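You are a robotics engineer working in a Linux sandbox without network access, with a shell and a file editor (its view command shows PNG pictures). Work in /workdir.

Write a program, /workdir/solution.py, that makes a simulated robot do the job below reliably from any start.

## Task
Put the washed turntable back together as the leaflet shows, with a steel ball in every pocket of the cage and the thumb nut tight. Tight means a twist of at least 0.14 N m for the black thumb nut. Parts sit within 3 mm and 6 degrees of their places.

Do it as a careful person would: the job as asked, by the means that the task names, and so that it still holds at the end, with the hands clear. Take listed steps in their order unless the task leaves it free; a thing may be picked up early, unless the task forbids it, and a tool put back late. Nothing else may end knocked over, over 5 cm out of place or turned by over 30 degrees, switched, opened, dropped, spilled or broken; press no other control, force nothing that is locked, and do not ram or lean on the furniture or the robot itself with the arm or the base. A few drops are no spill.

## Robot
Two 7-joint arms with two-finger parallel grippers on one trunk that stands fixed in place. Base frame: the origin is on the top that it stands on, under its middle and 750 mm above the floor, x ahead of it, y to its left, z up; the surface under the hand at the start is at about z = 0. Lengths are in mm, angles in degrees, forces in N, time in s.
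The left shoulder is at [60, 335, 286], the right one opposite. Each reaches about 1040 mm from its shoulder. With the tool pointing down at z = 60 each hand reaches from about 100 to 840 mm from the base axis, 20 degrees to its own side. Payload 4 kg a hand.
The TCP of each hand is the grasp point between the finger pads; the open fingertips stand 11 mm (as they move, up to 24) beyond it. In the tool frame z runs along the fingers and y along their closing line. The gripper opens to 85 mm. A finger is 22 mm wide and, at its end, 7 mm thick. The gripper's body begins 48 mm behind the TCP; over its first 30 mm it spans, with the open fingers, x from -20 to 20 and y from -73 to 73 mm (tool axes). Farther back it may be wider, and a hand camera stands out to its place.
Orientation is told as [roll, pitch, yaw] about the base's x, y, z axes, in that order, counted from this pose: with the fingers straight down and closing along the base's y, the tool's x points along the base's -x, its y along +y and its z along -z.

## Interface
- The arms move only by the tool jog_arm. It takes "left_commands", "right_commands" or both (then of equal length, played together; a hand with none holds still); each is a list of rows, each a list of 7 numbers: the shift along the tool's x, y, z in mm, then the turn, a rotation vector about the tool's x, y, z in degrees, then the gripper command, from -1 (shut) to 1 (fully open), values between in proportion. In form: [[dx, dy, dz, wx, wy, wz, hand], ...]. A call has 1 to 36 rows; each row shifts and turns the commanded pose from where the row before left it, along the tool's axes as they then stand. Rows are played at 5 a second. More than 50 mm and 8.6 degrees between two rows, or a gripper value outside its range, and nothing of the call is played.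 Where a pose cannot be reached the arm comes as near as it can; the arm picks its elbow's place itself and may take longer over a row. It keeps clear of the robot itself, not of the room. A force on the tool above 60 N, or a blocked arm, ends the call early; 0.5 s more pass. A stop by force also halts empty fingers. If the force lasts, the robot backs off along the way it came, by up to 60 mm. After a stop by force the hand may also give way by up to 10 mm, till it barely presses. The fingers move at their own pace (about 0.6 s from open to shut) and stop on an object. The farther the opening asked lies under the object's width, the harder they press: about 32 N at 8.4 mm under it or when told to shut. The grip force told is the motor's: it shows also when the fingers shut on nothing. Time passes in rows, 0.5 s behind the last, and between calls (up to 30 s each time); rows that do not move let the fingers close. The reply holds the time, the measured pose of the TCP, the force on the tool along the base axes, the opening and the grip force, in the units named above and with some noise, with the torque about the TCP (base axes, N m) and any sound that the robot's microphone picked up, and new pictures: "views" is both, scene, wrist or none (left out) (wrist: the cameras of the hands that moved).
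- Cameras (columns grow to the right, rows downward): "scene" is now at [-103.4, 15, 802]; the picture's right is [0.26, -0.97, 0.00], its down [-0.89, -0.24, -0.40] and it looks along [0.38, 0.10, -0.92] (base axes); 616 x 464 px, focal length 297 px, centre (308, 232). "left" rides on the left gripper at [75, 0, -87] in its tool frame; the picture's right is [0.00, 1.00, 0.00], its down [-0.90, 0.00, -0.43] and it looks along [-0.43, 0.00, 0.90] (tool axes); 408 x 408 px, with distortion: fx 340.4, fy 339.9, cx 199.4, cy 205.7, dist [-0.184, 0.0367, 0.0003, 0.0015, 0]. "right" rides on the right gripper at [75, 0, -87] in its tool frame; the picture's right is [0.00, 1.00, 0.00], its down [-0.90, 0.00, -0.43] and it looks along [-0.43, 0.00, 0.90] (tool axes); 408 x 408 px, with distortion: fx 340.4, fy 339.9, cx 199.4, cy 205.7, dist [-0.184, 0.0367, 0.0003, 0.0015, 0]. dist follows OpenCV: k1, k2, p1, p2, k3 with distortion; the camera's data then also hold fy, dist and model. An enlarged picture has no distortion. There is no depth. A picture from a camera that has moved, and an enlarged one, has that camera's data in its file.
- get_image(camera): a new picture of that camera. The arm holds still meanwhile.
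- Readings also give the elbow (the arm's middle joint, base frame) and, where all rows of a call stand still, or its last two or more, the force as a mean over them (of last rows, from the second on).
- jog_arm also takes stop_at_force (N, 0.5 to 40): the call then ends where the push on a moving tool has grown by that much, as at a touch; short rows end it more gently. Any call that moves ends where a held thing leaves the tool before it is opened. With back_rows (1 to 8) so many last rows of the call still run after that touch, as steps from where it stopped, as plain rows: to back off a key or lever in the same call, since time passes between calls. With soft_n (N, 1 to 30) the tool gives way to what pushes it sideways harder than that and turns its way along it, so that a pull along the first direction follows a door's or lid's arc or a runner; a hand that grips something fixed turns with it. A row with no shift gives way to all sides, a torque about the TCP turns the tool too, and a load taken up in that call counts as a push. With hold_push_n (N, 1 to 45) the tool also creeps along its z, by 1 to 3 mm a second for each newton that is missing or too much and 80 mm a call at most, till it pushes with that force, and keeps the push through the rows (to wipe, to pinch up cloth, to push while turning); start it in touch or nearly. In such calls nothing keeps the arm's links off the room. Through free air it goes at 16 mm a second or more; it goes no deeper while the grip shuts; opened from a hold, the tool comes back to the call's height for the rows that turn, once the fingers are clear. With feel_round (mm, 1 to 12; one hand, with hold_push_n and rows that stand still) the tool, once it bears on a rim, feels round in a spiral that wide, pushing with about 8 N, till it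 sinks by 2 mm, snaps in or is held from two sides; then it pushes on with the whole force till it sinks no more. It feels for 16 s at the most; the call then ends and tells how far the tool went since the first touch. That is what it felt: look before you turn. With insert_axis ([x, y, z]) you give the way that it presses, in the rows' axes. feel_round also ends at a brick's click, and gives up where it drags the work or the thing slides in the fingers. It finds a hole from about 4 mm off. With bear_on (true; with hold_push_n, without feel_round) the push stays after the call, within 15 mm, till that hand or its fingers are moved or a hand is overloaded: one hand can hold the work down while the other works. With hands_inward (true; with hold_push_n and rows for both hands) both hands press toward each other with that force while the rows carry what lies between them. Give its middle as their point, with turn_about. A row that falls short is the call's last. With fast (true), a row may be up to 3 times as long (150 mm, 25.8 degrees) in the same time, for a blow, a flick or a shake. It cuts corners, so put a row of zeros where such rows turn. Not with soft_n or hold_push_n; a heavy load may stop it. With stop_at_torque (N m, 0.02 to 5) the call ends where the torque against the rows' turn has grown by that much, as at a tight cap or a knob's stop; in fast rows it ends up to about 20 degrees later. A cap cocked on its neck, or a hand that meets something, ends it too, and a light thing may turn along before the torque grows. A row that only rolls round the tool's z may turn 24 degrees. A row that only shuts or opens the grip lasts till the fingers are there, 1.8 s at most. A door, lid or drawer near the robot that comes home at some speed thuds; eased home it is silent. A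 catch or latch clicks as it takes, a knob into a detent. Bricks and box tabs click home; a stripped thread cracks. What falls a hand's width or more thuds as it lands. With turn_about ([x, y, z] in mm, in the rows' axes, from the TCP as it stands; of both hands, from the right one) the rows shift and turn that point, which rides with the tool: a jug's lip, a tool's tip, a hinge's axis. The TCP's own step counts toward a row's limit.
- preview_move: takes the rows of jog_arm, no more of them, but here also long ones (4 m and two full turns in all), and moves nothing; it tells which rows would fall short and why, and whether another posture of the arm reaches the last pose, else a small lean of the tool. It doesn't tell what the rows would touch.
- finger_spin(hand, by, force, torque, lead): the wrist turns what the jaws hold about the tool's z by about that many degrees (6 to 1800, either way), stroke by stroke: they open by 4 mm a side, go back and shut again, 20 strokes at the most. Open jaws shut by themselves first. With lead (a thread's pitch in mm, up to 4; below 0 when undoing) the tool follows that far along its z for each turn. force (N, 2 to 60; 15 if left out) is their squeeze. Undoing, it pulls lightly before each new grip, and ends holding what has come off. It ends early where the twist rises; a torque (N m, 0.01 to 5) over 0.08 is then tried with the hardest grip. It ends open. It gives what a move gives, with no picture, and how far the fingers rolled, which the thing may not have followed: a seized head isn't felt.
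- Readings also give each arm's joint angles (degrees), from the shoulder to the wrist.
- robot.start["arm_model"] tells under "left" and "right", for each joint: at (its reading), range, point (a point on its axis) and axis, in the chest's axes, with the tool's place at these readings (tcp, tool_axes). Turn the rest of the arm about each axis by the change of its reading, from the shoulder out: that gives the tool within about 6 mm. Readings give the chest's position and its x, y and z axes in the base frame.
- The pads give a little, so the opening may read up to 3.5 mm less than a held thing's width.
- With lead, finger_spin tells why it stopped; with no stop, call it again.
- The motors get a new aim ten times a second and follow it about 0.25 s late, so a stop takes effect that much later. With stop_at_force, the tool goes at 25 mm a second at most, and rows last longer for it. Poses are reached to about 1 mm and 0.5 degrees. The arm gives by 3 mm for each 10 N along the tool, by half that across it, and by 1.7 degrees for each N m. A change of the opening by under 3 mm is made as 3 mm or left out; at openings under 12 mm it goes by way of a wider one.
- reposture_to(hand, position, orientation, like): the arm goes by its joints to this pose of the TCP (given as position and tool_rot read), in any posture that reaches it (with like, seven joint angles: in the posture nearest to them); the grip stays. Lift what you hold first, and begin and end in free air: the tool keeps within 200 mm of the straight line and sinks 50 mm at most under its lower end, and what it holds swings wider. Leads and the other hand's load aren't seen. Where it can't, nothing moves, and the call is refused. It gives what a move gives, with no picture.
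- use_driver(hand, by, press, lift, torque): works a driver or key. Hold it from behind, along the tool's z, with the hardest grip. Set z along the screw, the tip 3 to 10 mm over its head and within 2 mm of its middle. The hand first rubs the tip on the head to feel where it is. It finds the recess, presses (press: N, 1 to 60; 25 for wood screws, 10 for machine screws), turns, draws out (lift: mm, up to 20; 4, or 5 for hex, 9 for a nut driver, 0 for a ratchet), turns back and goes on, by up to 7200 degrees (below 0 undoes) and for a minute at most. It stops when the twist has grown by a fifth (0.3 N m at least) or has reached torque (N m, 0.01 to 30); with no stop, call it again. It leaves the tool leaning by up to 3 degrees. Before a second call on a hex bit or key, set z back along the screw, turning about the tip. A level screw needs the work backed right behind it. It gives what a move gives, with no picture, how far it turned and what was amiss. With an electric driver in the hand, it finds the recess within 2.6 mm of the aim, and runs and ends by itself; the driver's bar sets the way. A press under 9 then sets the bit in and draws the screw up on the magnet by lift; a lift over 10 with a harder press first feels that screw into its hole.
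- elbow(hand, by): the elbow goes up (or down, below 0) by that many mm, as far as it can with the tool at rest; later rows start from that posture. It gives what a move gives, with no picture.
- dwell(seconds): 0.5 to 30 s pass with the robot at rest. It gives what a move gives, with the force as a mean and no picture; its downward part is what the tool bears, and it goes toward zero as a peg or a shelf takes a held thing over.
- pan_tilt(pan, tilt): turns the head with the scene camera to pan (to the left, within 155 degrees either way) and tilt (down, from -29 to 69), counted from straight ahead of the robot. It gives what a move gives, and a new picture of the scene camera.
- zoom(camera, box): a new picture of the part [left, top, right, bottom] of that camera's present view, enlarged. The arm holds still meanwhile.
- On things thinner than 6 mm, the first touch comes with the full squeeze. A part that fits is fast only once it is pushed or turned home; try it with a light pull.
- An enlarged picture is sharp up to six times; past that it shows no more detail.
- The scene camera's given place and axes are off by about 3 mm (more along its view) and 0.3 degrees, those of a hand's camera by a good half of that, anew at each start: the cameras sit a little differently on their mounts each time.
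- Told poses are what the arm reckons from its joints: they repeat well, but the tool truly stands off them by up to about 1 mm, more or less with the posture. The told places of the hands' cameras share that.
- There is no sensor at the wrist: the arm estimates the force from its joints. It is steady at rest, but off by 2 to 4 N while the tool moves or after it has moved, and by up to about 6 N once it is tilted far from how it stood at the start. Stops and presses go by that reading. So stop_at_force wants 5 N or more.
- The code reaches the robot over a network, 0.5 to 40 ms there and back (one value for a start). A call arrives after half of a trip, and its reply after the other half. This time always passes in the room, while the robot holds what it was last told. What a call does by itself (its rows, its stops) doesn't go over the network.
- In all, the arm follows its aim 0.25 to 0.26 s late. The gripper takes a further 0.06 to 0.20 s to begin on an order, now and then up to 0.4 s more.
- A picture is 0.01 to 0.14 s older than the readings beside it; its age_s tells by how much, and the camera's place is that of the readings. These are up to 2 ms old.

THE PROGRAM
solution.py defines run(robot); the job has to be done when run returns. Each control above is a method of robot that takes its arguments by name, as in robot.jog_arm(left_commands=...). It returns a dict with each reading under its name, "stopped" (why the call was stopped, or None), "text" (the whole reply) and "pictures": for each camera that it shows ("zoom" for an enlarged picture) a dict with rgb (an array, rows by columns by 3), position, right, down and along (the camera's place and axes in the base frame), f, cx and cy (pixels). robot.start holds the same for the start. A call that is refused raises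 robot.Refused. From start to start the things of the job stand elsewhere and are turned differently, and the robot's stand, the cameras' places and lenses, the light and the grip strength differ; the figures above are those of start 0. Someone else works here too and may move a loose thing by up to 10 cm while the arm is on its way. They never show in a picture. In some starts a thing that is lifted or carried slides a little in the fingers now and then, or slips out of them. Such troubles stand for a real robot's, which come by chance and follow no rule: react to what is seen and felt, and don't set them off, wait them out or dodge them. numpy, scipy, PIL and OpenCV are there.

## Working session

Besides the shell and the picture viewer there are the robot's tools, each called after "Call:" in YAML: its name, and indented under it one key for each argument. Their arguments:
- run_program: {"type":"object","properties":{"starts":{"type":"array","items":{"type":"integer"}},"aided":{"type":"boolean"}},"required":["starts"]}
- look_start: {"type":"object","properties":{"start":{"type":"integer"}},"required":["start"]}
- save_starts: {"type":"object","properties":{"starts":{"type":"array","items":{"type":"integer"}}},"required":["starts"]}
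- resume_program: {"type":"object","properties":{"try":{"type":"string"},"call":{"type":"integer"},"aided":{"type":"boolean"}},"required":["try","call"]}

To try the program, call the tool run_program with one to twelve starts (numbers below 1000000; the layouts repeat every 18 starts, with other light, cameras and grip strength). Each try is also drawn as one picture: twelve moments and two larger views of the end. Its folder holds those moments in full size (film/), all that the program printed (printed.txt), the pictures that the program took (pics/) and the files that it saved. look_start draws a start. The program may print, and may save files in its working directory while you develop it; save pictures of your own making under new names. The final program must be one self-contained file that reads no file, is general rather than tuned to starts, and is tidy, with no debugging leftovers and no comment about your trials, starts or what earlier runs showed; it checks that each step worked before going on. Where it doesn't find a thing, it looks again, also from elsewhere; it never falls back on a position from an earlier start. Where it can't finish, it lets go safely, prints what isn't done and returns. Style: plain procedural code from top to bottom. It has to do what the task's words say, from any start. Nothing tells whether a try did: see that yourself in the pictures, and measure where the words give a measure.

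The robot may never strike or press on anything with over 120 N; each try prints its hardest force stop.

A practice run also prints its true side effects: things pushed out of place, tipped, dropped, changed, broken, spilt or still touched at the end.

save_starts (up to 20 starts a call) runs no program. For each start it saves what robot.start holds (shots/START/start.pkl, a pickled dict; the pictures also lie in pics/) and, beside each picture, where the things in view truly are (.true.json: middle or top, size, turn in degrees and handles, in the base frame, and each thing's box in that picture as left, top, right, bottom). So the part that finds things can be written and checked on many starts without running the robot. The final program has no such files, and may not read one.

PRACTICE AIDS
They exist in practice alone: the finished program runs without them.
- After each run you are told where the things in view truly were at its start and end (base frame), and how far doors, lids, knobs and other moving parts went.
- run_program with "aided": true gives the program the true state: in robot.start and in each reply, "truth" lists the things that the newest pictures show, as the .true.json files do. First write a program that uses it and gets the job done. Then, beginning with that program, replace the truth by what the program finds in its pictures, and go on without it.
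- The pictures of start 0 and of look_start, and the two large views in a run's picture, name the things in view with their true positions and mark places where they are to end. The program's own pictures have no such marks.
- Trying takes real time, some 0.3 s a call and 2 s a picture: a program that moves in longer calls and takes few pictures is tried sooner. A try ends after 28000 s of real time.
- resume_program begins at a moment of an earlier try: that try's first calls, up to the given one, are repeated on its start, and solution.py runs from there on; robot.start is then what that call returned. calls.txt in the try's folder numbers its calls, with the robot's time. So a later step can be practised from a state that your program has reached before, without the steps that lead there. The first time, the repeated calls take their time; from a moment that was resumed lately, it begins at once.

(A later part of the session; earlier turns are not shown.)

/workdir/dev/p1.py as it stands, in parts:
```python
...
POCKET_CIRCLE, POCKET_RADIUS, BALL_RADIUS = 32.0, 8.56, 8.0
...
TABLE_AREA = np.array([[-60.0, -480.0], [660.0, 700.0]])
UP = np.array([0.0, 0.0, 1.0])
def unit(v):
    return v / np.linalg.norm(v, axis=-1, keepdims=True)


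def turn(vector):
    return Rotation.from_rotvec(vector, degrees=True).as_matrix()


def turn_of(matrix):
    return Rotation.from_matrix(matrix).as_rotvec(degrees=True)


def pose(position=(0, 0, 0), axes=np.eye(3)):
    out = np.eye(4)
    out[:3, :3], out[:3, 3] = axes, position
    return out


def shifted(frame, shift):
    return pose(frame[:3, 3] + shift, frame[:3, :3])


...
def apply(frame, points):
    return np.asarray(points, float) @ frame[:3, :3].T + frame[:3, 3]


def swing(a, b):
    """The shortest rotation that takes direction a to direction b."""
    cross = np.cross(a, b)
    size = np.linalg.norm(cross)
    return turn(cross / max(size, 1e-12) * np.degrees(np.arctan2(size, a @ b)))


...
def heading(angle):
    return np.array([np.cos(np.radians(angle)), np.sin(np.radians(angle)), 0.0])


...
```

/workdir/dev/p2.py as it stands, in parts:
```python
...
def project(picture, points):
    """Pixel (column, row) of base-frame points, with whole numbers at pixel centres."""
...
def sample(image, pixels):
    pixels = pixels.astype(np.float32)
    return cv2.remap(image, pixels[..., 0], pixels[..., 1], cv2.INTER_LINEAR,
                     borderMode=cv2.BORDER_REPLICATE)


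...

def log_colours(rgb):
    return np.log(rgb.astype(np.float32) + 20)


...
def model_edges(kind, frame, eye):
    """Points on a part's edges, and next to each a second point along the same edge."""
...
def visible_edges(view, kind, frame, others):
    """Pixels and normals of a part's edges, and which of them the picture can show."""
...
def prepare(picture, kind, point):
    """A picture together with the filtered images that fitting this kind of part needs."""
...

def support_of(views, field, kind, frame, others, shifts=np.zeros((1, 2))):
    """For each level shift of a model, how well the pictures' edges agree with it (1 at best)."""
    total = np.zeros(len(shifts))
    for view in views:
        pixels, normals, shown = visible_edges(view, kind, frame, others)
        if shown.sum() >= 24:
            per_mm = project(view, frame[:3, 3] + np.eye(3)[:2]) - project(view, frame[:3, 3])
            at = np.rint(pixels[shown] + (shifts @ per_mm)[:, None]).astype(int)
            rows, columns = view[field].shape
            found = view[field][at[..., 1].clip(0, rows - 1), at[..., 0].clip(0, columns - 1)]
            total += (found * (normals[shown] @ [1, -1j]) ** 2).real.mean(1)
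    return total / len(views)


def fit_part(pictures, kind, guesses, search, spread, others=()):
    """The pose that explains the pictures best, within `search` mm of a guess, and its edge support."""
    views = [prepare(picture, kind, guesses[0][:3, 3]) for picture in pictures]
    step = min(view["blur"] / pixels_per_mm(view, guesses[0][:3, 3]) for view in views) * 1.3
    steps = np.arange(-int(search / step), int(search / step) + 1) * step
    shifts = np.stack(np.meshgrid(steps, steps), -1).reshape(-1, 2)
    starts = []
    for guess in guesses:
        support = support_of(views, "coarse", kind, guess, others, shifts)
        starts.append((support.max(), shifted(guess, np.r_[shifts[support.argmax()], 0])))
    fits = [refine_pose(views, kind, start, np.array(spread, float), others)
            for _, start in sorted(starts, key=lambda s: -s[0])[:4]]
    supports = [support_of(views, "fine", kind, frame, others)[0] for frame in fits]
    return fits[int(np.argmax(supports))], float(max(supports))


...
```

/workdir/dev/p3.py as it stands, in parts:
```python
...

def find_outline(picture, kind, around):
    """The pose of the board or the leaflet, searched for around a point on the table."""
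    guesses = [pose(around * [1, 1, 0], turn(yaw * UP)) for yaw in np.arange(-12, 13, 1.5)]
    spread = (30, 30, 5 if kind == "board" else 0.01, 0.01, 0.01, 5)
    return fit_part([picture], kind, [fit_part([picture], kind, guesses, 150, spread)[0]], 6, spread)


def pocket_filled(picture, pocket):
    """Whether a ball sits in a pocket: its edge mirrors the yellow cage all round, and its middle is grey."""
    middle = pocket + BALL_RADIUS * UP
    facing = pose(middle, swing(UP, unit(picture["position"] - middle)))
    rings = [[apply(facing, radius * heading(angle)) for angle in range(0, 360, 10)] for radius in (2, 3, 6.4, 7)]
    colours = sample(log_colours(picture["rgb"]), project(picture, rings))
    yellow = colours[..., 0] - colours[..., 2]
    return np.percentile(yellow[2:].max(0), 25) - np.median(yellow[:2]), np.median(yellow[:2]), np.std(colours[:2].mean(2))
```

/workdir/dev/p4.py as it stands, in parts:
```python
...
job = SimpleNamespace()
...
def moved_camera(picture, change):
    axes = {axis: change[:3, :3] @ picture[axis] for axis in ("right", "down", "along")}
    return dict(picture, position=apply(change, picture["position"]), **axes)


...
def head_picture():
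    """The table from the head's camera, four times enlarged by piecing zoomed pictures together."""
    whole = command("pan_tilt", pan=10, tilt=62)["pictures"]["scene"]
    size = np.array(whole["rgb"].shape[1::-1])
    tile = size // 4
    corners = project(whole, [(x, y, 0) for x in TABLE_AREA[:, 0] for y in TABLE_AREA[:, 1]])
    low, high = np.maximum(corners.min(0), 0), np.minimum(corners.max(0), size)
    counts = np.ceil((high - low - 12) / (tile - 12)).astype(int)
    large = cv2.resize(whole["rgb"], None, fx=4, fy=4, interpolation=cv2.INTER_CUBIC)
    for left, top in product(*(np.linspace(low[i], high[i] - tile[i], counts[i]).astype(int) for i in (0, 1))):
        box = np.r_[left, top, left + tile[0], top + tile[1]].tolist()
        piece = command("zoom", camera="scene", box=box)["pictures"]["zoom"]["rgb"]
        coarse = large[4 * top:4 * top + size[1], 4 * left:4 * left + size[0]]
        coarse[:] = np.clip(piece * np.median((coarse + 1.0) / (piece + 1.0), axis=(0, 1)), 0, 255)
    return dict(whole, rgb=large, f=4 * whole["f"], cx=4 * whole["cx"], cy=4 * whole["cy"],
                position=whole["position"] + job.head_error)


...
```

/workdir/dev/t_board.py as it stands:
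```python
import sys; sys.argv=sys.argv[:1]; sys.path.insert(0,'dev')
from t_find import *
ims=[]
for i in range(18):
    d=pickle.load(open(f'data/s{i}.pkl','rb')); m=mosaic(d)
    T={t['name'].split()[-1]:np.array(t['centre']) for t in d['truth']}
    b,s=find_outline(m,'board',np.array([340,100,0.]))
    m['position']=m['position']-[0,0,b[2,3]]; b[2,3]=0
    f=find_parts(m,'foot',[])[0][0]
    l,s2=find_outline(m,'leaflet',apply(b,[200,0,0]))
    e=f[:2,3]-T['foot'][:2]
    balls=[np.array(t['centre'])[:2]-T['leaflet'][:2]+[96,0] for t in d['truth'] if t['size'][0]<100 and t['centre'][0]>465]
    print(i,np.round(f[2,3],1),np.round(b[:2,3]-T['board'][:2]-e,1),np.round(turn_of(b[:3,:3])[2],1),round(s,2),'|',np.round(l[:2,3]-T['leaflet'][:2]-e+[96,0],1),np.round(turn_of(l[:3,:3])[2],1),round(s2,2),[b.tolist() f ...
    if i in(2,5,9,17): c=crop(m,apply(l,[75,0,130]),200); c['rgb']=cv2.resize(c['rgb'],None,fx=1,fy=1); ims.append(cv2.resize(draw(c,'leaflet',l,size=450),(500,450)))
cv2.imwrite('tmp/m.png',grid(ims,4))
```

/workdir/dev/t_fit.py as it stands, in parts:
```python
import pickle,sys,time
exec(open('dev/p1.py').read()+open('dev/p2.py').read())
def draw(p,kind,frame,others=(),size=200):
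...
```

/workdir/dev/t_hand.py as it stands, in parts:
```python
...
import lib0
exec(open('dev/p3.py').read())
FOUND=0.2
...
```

View /workdir/tmp/m.png

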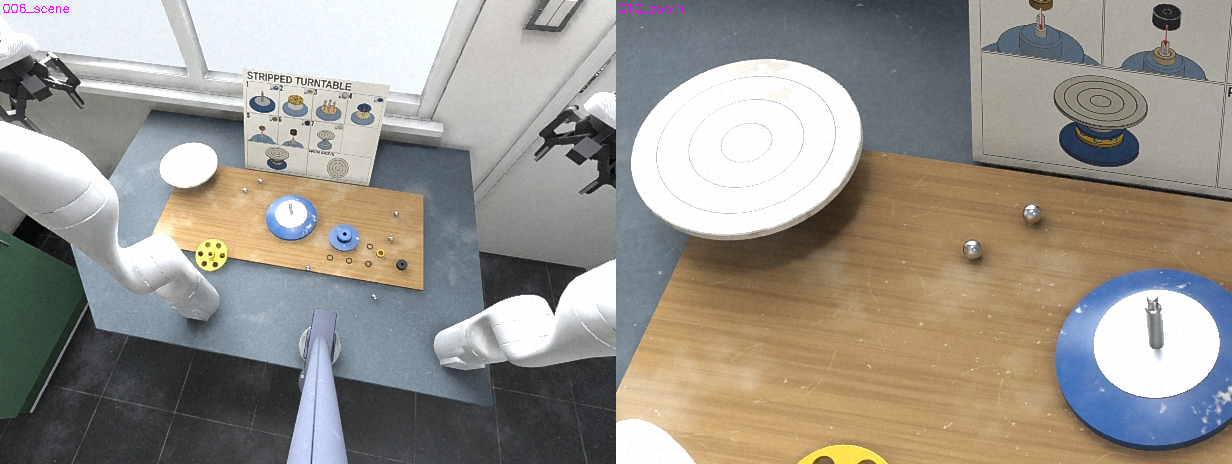

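```bash
cd /workdir && cat runs/019_start3/pics/006_scene.json; echo; cat runs/019_start3/pics/007_zoom.json; echo; cat > dev/heads.py <<'EOF'
# rebuild the pieced head pictures of a run from its pics folder
import json,glob,os,cv2,numpy as np
def load(f):
    j=json.load(open(f[:-4]+'.json')); return dict({k:(np.array(v,float) if isinstance(v,list) else v) for k,v in j.items()},rgb=cv2.imread(f)[:,:,::-1].copy())
def heads(run):
    fs=sorted(glob.glob(run+'/pics/*.png'),key=lambda f:int(os.path.basename(f).split('_')[0]))
    for i,f in enumerate(fs):
        if f.endswith('_scene.png') and i+1<len(fs) and fs[i+1].endswith('_zoom.png'):
            w=load(f); large=cv2.resize(w['rgb'],None,fx=4,fy=4,interpolation=cv2.INTER_CUBIC); H,W=w['rgb'].shape[:2]
            for g in fs[i+1:]:
                z=load(g)
                if z['rgb'].shape!=w['rgb'].shape: break
                l,t=int(round(4*w['cx']-z['cx'])),int(round(4*w['cy']-z['cy']))
                c=large[t:t+H,l:l+W]; c[:]=np.clip(z['rgb']*np.median((c+1.)/(z['rgb']+1.),axis=(0,1)),0,255)
            yield f,dict(w,rgb=large,f=4*w['f'],cx=4*w['cx'],cy=4*w['cy'])
EOF
cat > tmp/t.py <<'EOF'
import sys; sys.path.insert(0,'dev')
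from heads import *
exec(''.join(open(f'dev/p{i}.py').read() for i in (1,2,3)))
np.set_printoptions(precision=2,suppress=True)
for s in range(6):
    f,p=next(heads(f'runs/019_start{s}'))
    b,sup=find_outline(p,'board',np.r_[TABLE_AREA.mean(0),0]); print(s,b[:3,3],turn_of(b[:3,:3]),round(sup,2))
    if s==3:
        v=prepare(p,'board',b[:3,3]); cv2.imwrite('tmp/m.png',cv2.resize(np.hstack([np.abs(v['fine']),np.abs(v['coarse'])])*255,None,fx=.25,fy=.25,interpolation=cv2.INTER_AREA)); print(v['blur'])
EOF
python3 tmp/t.py
```

```text
{"position": [-96.6, 11.2, 807.1], "right": [0.1746, -0.9846, 0.0], "down": [-0.869, -0.1541, -0.4703], "along": [0.463, 0.0821, -0.8825], "f": 300.0, "cx": 308.0, "cy": 232.0, "age_s": 0.113}
{"position": [-96.6, 11.2, 807.1], "right": [0.1745, -0.9846, 0.0], "down": [-0.869, -0.154, -0.4702], "along": [0.463, 0.0821, -0.8825], "f": 1200.2, "cx": 1028.0, "cy": 416.0, "age_s": 0.093}
0 [354.33  43.51   3.14] [0.   0.   0.14] 0.82
1 [356.05 161.58   1.45] [ 0.   -0.   -0.35] 0.4
2 [357.98 138.07  -2.86] [-0.   -0.    0.18] 0.88
3 [284.52 143.54   1.4 ] [-0.   -0.   -0.27] 0.36
4.007333762563796
4 [365.16 138.16  -1.76] [-0.   -0.    0.35] 0.71
5 [353.12 137.28  -3.92] [ 0.   0.  -0.1] 0.78[ WARN:0@18.541] global loadsave.cpp:1063 imwrite_ Unsupported depth image for selected encoder is fallbacked to CV_8U.
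```

View /workdir/tmp/m.png

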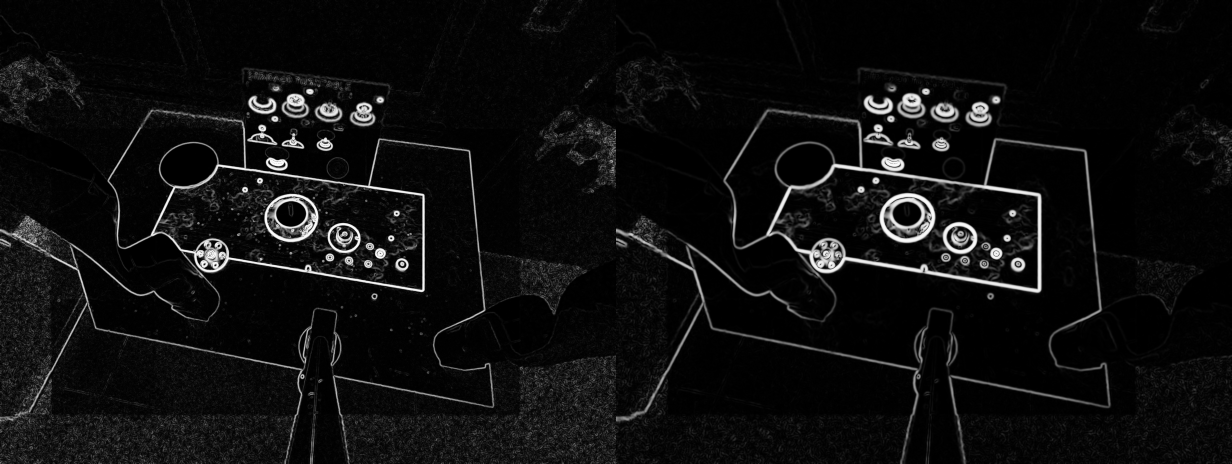

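```bash
cd /workdir && python3 - <<'EOF'
s=open('dev/p2.py').read()
old=s[s.index('def support_of('):s.index('def fit_part(')]
new='''def support_of(views, field, kind, frame, others, shifts=np.zeros((1, 3))):
    """For each shift of a model, how well the pictures' edges agree with it (1 at best)."""
    total = np.zeros(len(shifts))
    for view in views:
        _, normals, shown = visible_edges(view, kind, frame, others)
        if shown.sum() >= 24:
            points = model_edges(kind, frame, view["position"])[shown, 0]
            at = np.rint(project(view, points + shifts[:, None])).astype(int)
            rows, columns = view[field].shape
            found = view[field][at[..., 1].clip(0, rows - 1), at[..., 0].clip(0, columns - 1)]
            total += (found * (normals[shown] @ [1, -1j]) ** 2).real.mean(1)
    return total / len(views)


'''
s=s.replace(old,new)
s=s.replace('''    shifts = np.stack(np.meshgrid(steps, steps), -1).reshape(-1, 2)
''','''    shifts = np.stack(np.meshgrid(steps, steps, [0]), -1).reshape(-1, 3)
''').replace("shifted(guess, np.r_[shifts[support.argmax()], 0])","shifted(guess, shifts[support.argmax()])")
s=s.replace('''def log_colours(rgb):''','''def resized(picture, factor):
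    method = cv2.INTER_CUBIC if factor > 1 else cv2.INTER_AREA
    return dict(picture, rgb=cv2.resize(picture["rgb"], None, fx=factor, fy=factor, interpolation=method),
                **{key: factor * picture[key] for key in ("f", "cx", "cy")})


def log_colours(rgb):''')
open('dev/p2.py','w').write(s)
s=open('dev/p3.py').read()
old=s[s.index('def find_outline('):]
new='''def find_outline(picture, kind, around):
    """The pose of the board or the leaflet and its edge support, searched for around a point on the table."""
    pictures = [resized(picture, 0.5)]
    guesses = [pose(around * [1, 1, 0], turn(yaw * UP)) for yaw in np.arange(-9, 10, 1.5)]
    spread = (30, 30, 5 if kind == "board" else 0.01, 0.01, 0.01, 5)
    return fit_part(pictures, kind, [fit_part(pictures, kind, guesses, 150, spread)[0]], 6, spread)


def pocket_filled(picture, pocket):
    """Whether a ball sits in a pocket: its edge mirrors the yellow cage all round, and its middle is grey."""
    middle = pocket + BALL_RADIUS * UP
    facing = pose(middle, swing(UP, unit(picture["position"] - middle)))
    rings = np.array([1, 2, 3, 5, 5.6, 6.2, 6.8, 7.4])[:, None, None] * [heading(angle) for angle in range(0, 360, 10)]
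    colours = sample(log_colours(picture["rgb"]), project(picture, apply(facing, rings)))
    yellow = colours[..., 0] - colours[..., 2]
    return np.percentile(yellow[3:].max(0), 20) - np.median(yellow[:3])
'''
s=s.replace(old,new); open('dev/p3.py','w').write(s)
s=open('dev/p4.py').read()
s=s.replace('''    large = cv2.resize(whole["rgb"], None, fx=4, fy=4, interpolation=cv2.INTER_CUBIC)
''','''    large = resized(whole, 4)
''').replace("coarse = large[4 * top","coarse = large[\"rgb\"][4 * top").replace('''    return dict(whole, rgb=large, f=4 * whole["f"], cx=4 * whole["cx"], cy=4 * whole["cy"],
                position=whole["position"] + job.head_error)''','''    return moved_camera(large, pose(job.head_error))''')
open('dev/p4.py','w').write(s)
EOF
cat > tmp/t.py <<'EOF'
import sys,time,resource; sys.path.insert(0,'dev')
from heads import *
exec(''.join(open(f'dev/p{i}.py').read() for i in (1,2,3)))
np.set_printoptions(precision=1,suppress=True)
for s in range(6):
    f,p=next(heads(f'runs/019_start{s}')); t=time.time()
    b,sup=find_outline(p,'board',np.r_[TABLE_AREA.mean(0),0]); p['position']=p['position']-b[2,3]*UP
    l,s2=find_outline(p,'leaflet',apply(b,[200,0,0]))
    print(s,b[:3,3],turn_of(b[:3,:3]),round(sup,2),l[:3,3],turn_of(l[:3,:3]),round(s2,2),round(time.time()-t,1),resource.getrusage(0).ru_maxrss//1024)
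EOF
python3 tmp/t.py; python3 dev/t_board.py | cut -c1-70
cat > dev/t_pock.py <<'EOF'
import sys,pickle,glob
exec(''.join(open(f'dev/p{i}.py').read() for i in (1,2,3)))
V=[]
for run in sys.argv[1:]:
    try: L=pickle.load(open(run+'/log.pkl','rb'))
    except FileNotFoundError: continue
    for n,who,p,parts,held in L:
        if who=='measure_cage' and 'fits' in p and not held:
            p=dict(p,rgb=cv2.imdecode(p['rgb'],1)); f=p['fits'][-1][1]; z=[g for k,g in parts if k=='foot'][0][2,3]+26
            f=pose([*f[:2,3],z],turn(turn_of(f[:3,:3])*UP))
            V+=[pocket_filled(p,k) for k in apply(f,[32*heading(60*i) for i in range(6)])]
V=np.sort(V); print(len(V),np.round(V[V<.2][-8:],2),np.round(V[V>=.2][:12],2))
EOF
python3 dev/t_pock.py runs/019_start*
```

```text
0 [354.4  43.5   2.8] [0.  0.  0.2] 0.82 [520.3  29.4   0. ] [-0.  -0.   0.2] 0.53 2.5 284
1 [355.3 140.7   2.2] [ 0.   0.  -0.4] 0.78 [521.4 124.3   0. ] [ 0.  -0.  -0.4] 0.42 2.2 285
2 [357.6 138.   -2.9] [-0.   0.   0.3] 0.88 [523.9 126.    0. ] [ 0.  -0.   0.3] 0.44 2.2 285
3 [360.5 143.4   1.2] [-0.  -0.  -0.1] 0.77 [527.3 127.8   0. ] [ 0.  -0.  -0.2] 0.43 2.2 285
4 [365.  138.1  -1.7] [-0.  -0.   0.4] 0.72 [531.6 124.    0. ] [ 0.  -0.   1.5] 0.42 2.1 285
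5 [353.2 137.5  -4.3] [ 0.   0.  -0.1] 0.78 [518.2  70.2  -0. ] [-0.  -0.   0.1] 0.55 2.3 285
0 10.0 [ 0.4 -0.2] 0.1 0.81 | [-1.8 -0.4] 0.2 0.53 [[-58.0, 17.0], [-3
1 10.1 [0.8 0. ] -0.4 0.78 | [-0.9 -2.5] -0.4 0.41 [[-41.0, -261.0], [
2 10.1 [ 0.5 -1.2] 0.3 0.88 | [-1.1  0.9] 0.4 0.45 [[-21.0, -279.0], [
3 10.1 [ 0.6 -0.3] -0.1 0.77 | [-0.6 -1.7] -0.1 0.43 [[-55.0, 142.0]]
4 10.1 [ 0.8 -1.9] 0.4 0.72 | [ 1.2 -1.7] 0.5 0.39 [[-22.0, -291.0]]
5 10.0 [ 0.5 -1.4] -0.1 0.77 | [-5.6 -1.4] 0.0 0.56 [[-29.0, -217.0], 
6 0.0 [-5.5 -0.9] -0.4 0.72 | [-7.7 -3. ] -0.3 0.44 [[48.0, -245.0]]
7 10.1 [0.5 0.6] -0.6 0.76 | [-8.7 -0.1] -0.7 0.47 [[-45.0, -43.0], [-
8 10.1 [ 0.5 -0.2] 0.1 0.78 | [-10.9  -0.4] 0.2 0.45 [[-50.0, -309.0]]
9 10.0 [ 0.4 -0.8] -0.1 0.83 | [-7.2 -0.7] 0.0 0.48 [[-51.0, 110.0]]
10 10.1 [ 0.3 -0.7] 0.4 0.69 | [0.7 4.4] -1.7 0.51 [[3.0, -267.0]]
11 10.1 [0.4 0.1] 0.1 0.75 | [-9.1 -0.8] -0.0 0.45 []
12 10.0 [ 0.1 -0.2] 0.2 0.7 | [-12.   -0.1] 0.2 0.44 [[-45.0, -298.0]]
13 10.1 [ 0.7 -0.2] -0.2 0.73 | [-6.8 -1.9] -0.2 0.51 [[-49.0, -77.0],
14 10.0 [0.3 0.3] 0.1 0.74 | [-10.1  -1.5] -0.0 0.44 [[7.0, -281.0]]
15 10.1 [0.7 1. ] -0.1 0.76 | [-11.8   1.5] -0.2 0.45 [[-19.0, -222.0]
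16 10.1 [0.4 0.8] -0.3 0.73 | [-2.  -1.6] -0.4 0.48 [[14.0, -248.0]]
17 10.1 [ 1.1 -1.5] 0.6 0.73 | [-0.1 -0.9] 0.7 0.44 [[-13.0, -261.0]]
156 [0.01 0.02 0.02 0.02 0.02 0.03 0.03 0.04] [0.2  0.29 0.3  0.3  0.31 0.32 0.32 0.33 0.35 0.37 0.43 0.44]
```

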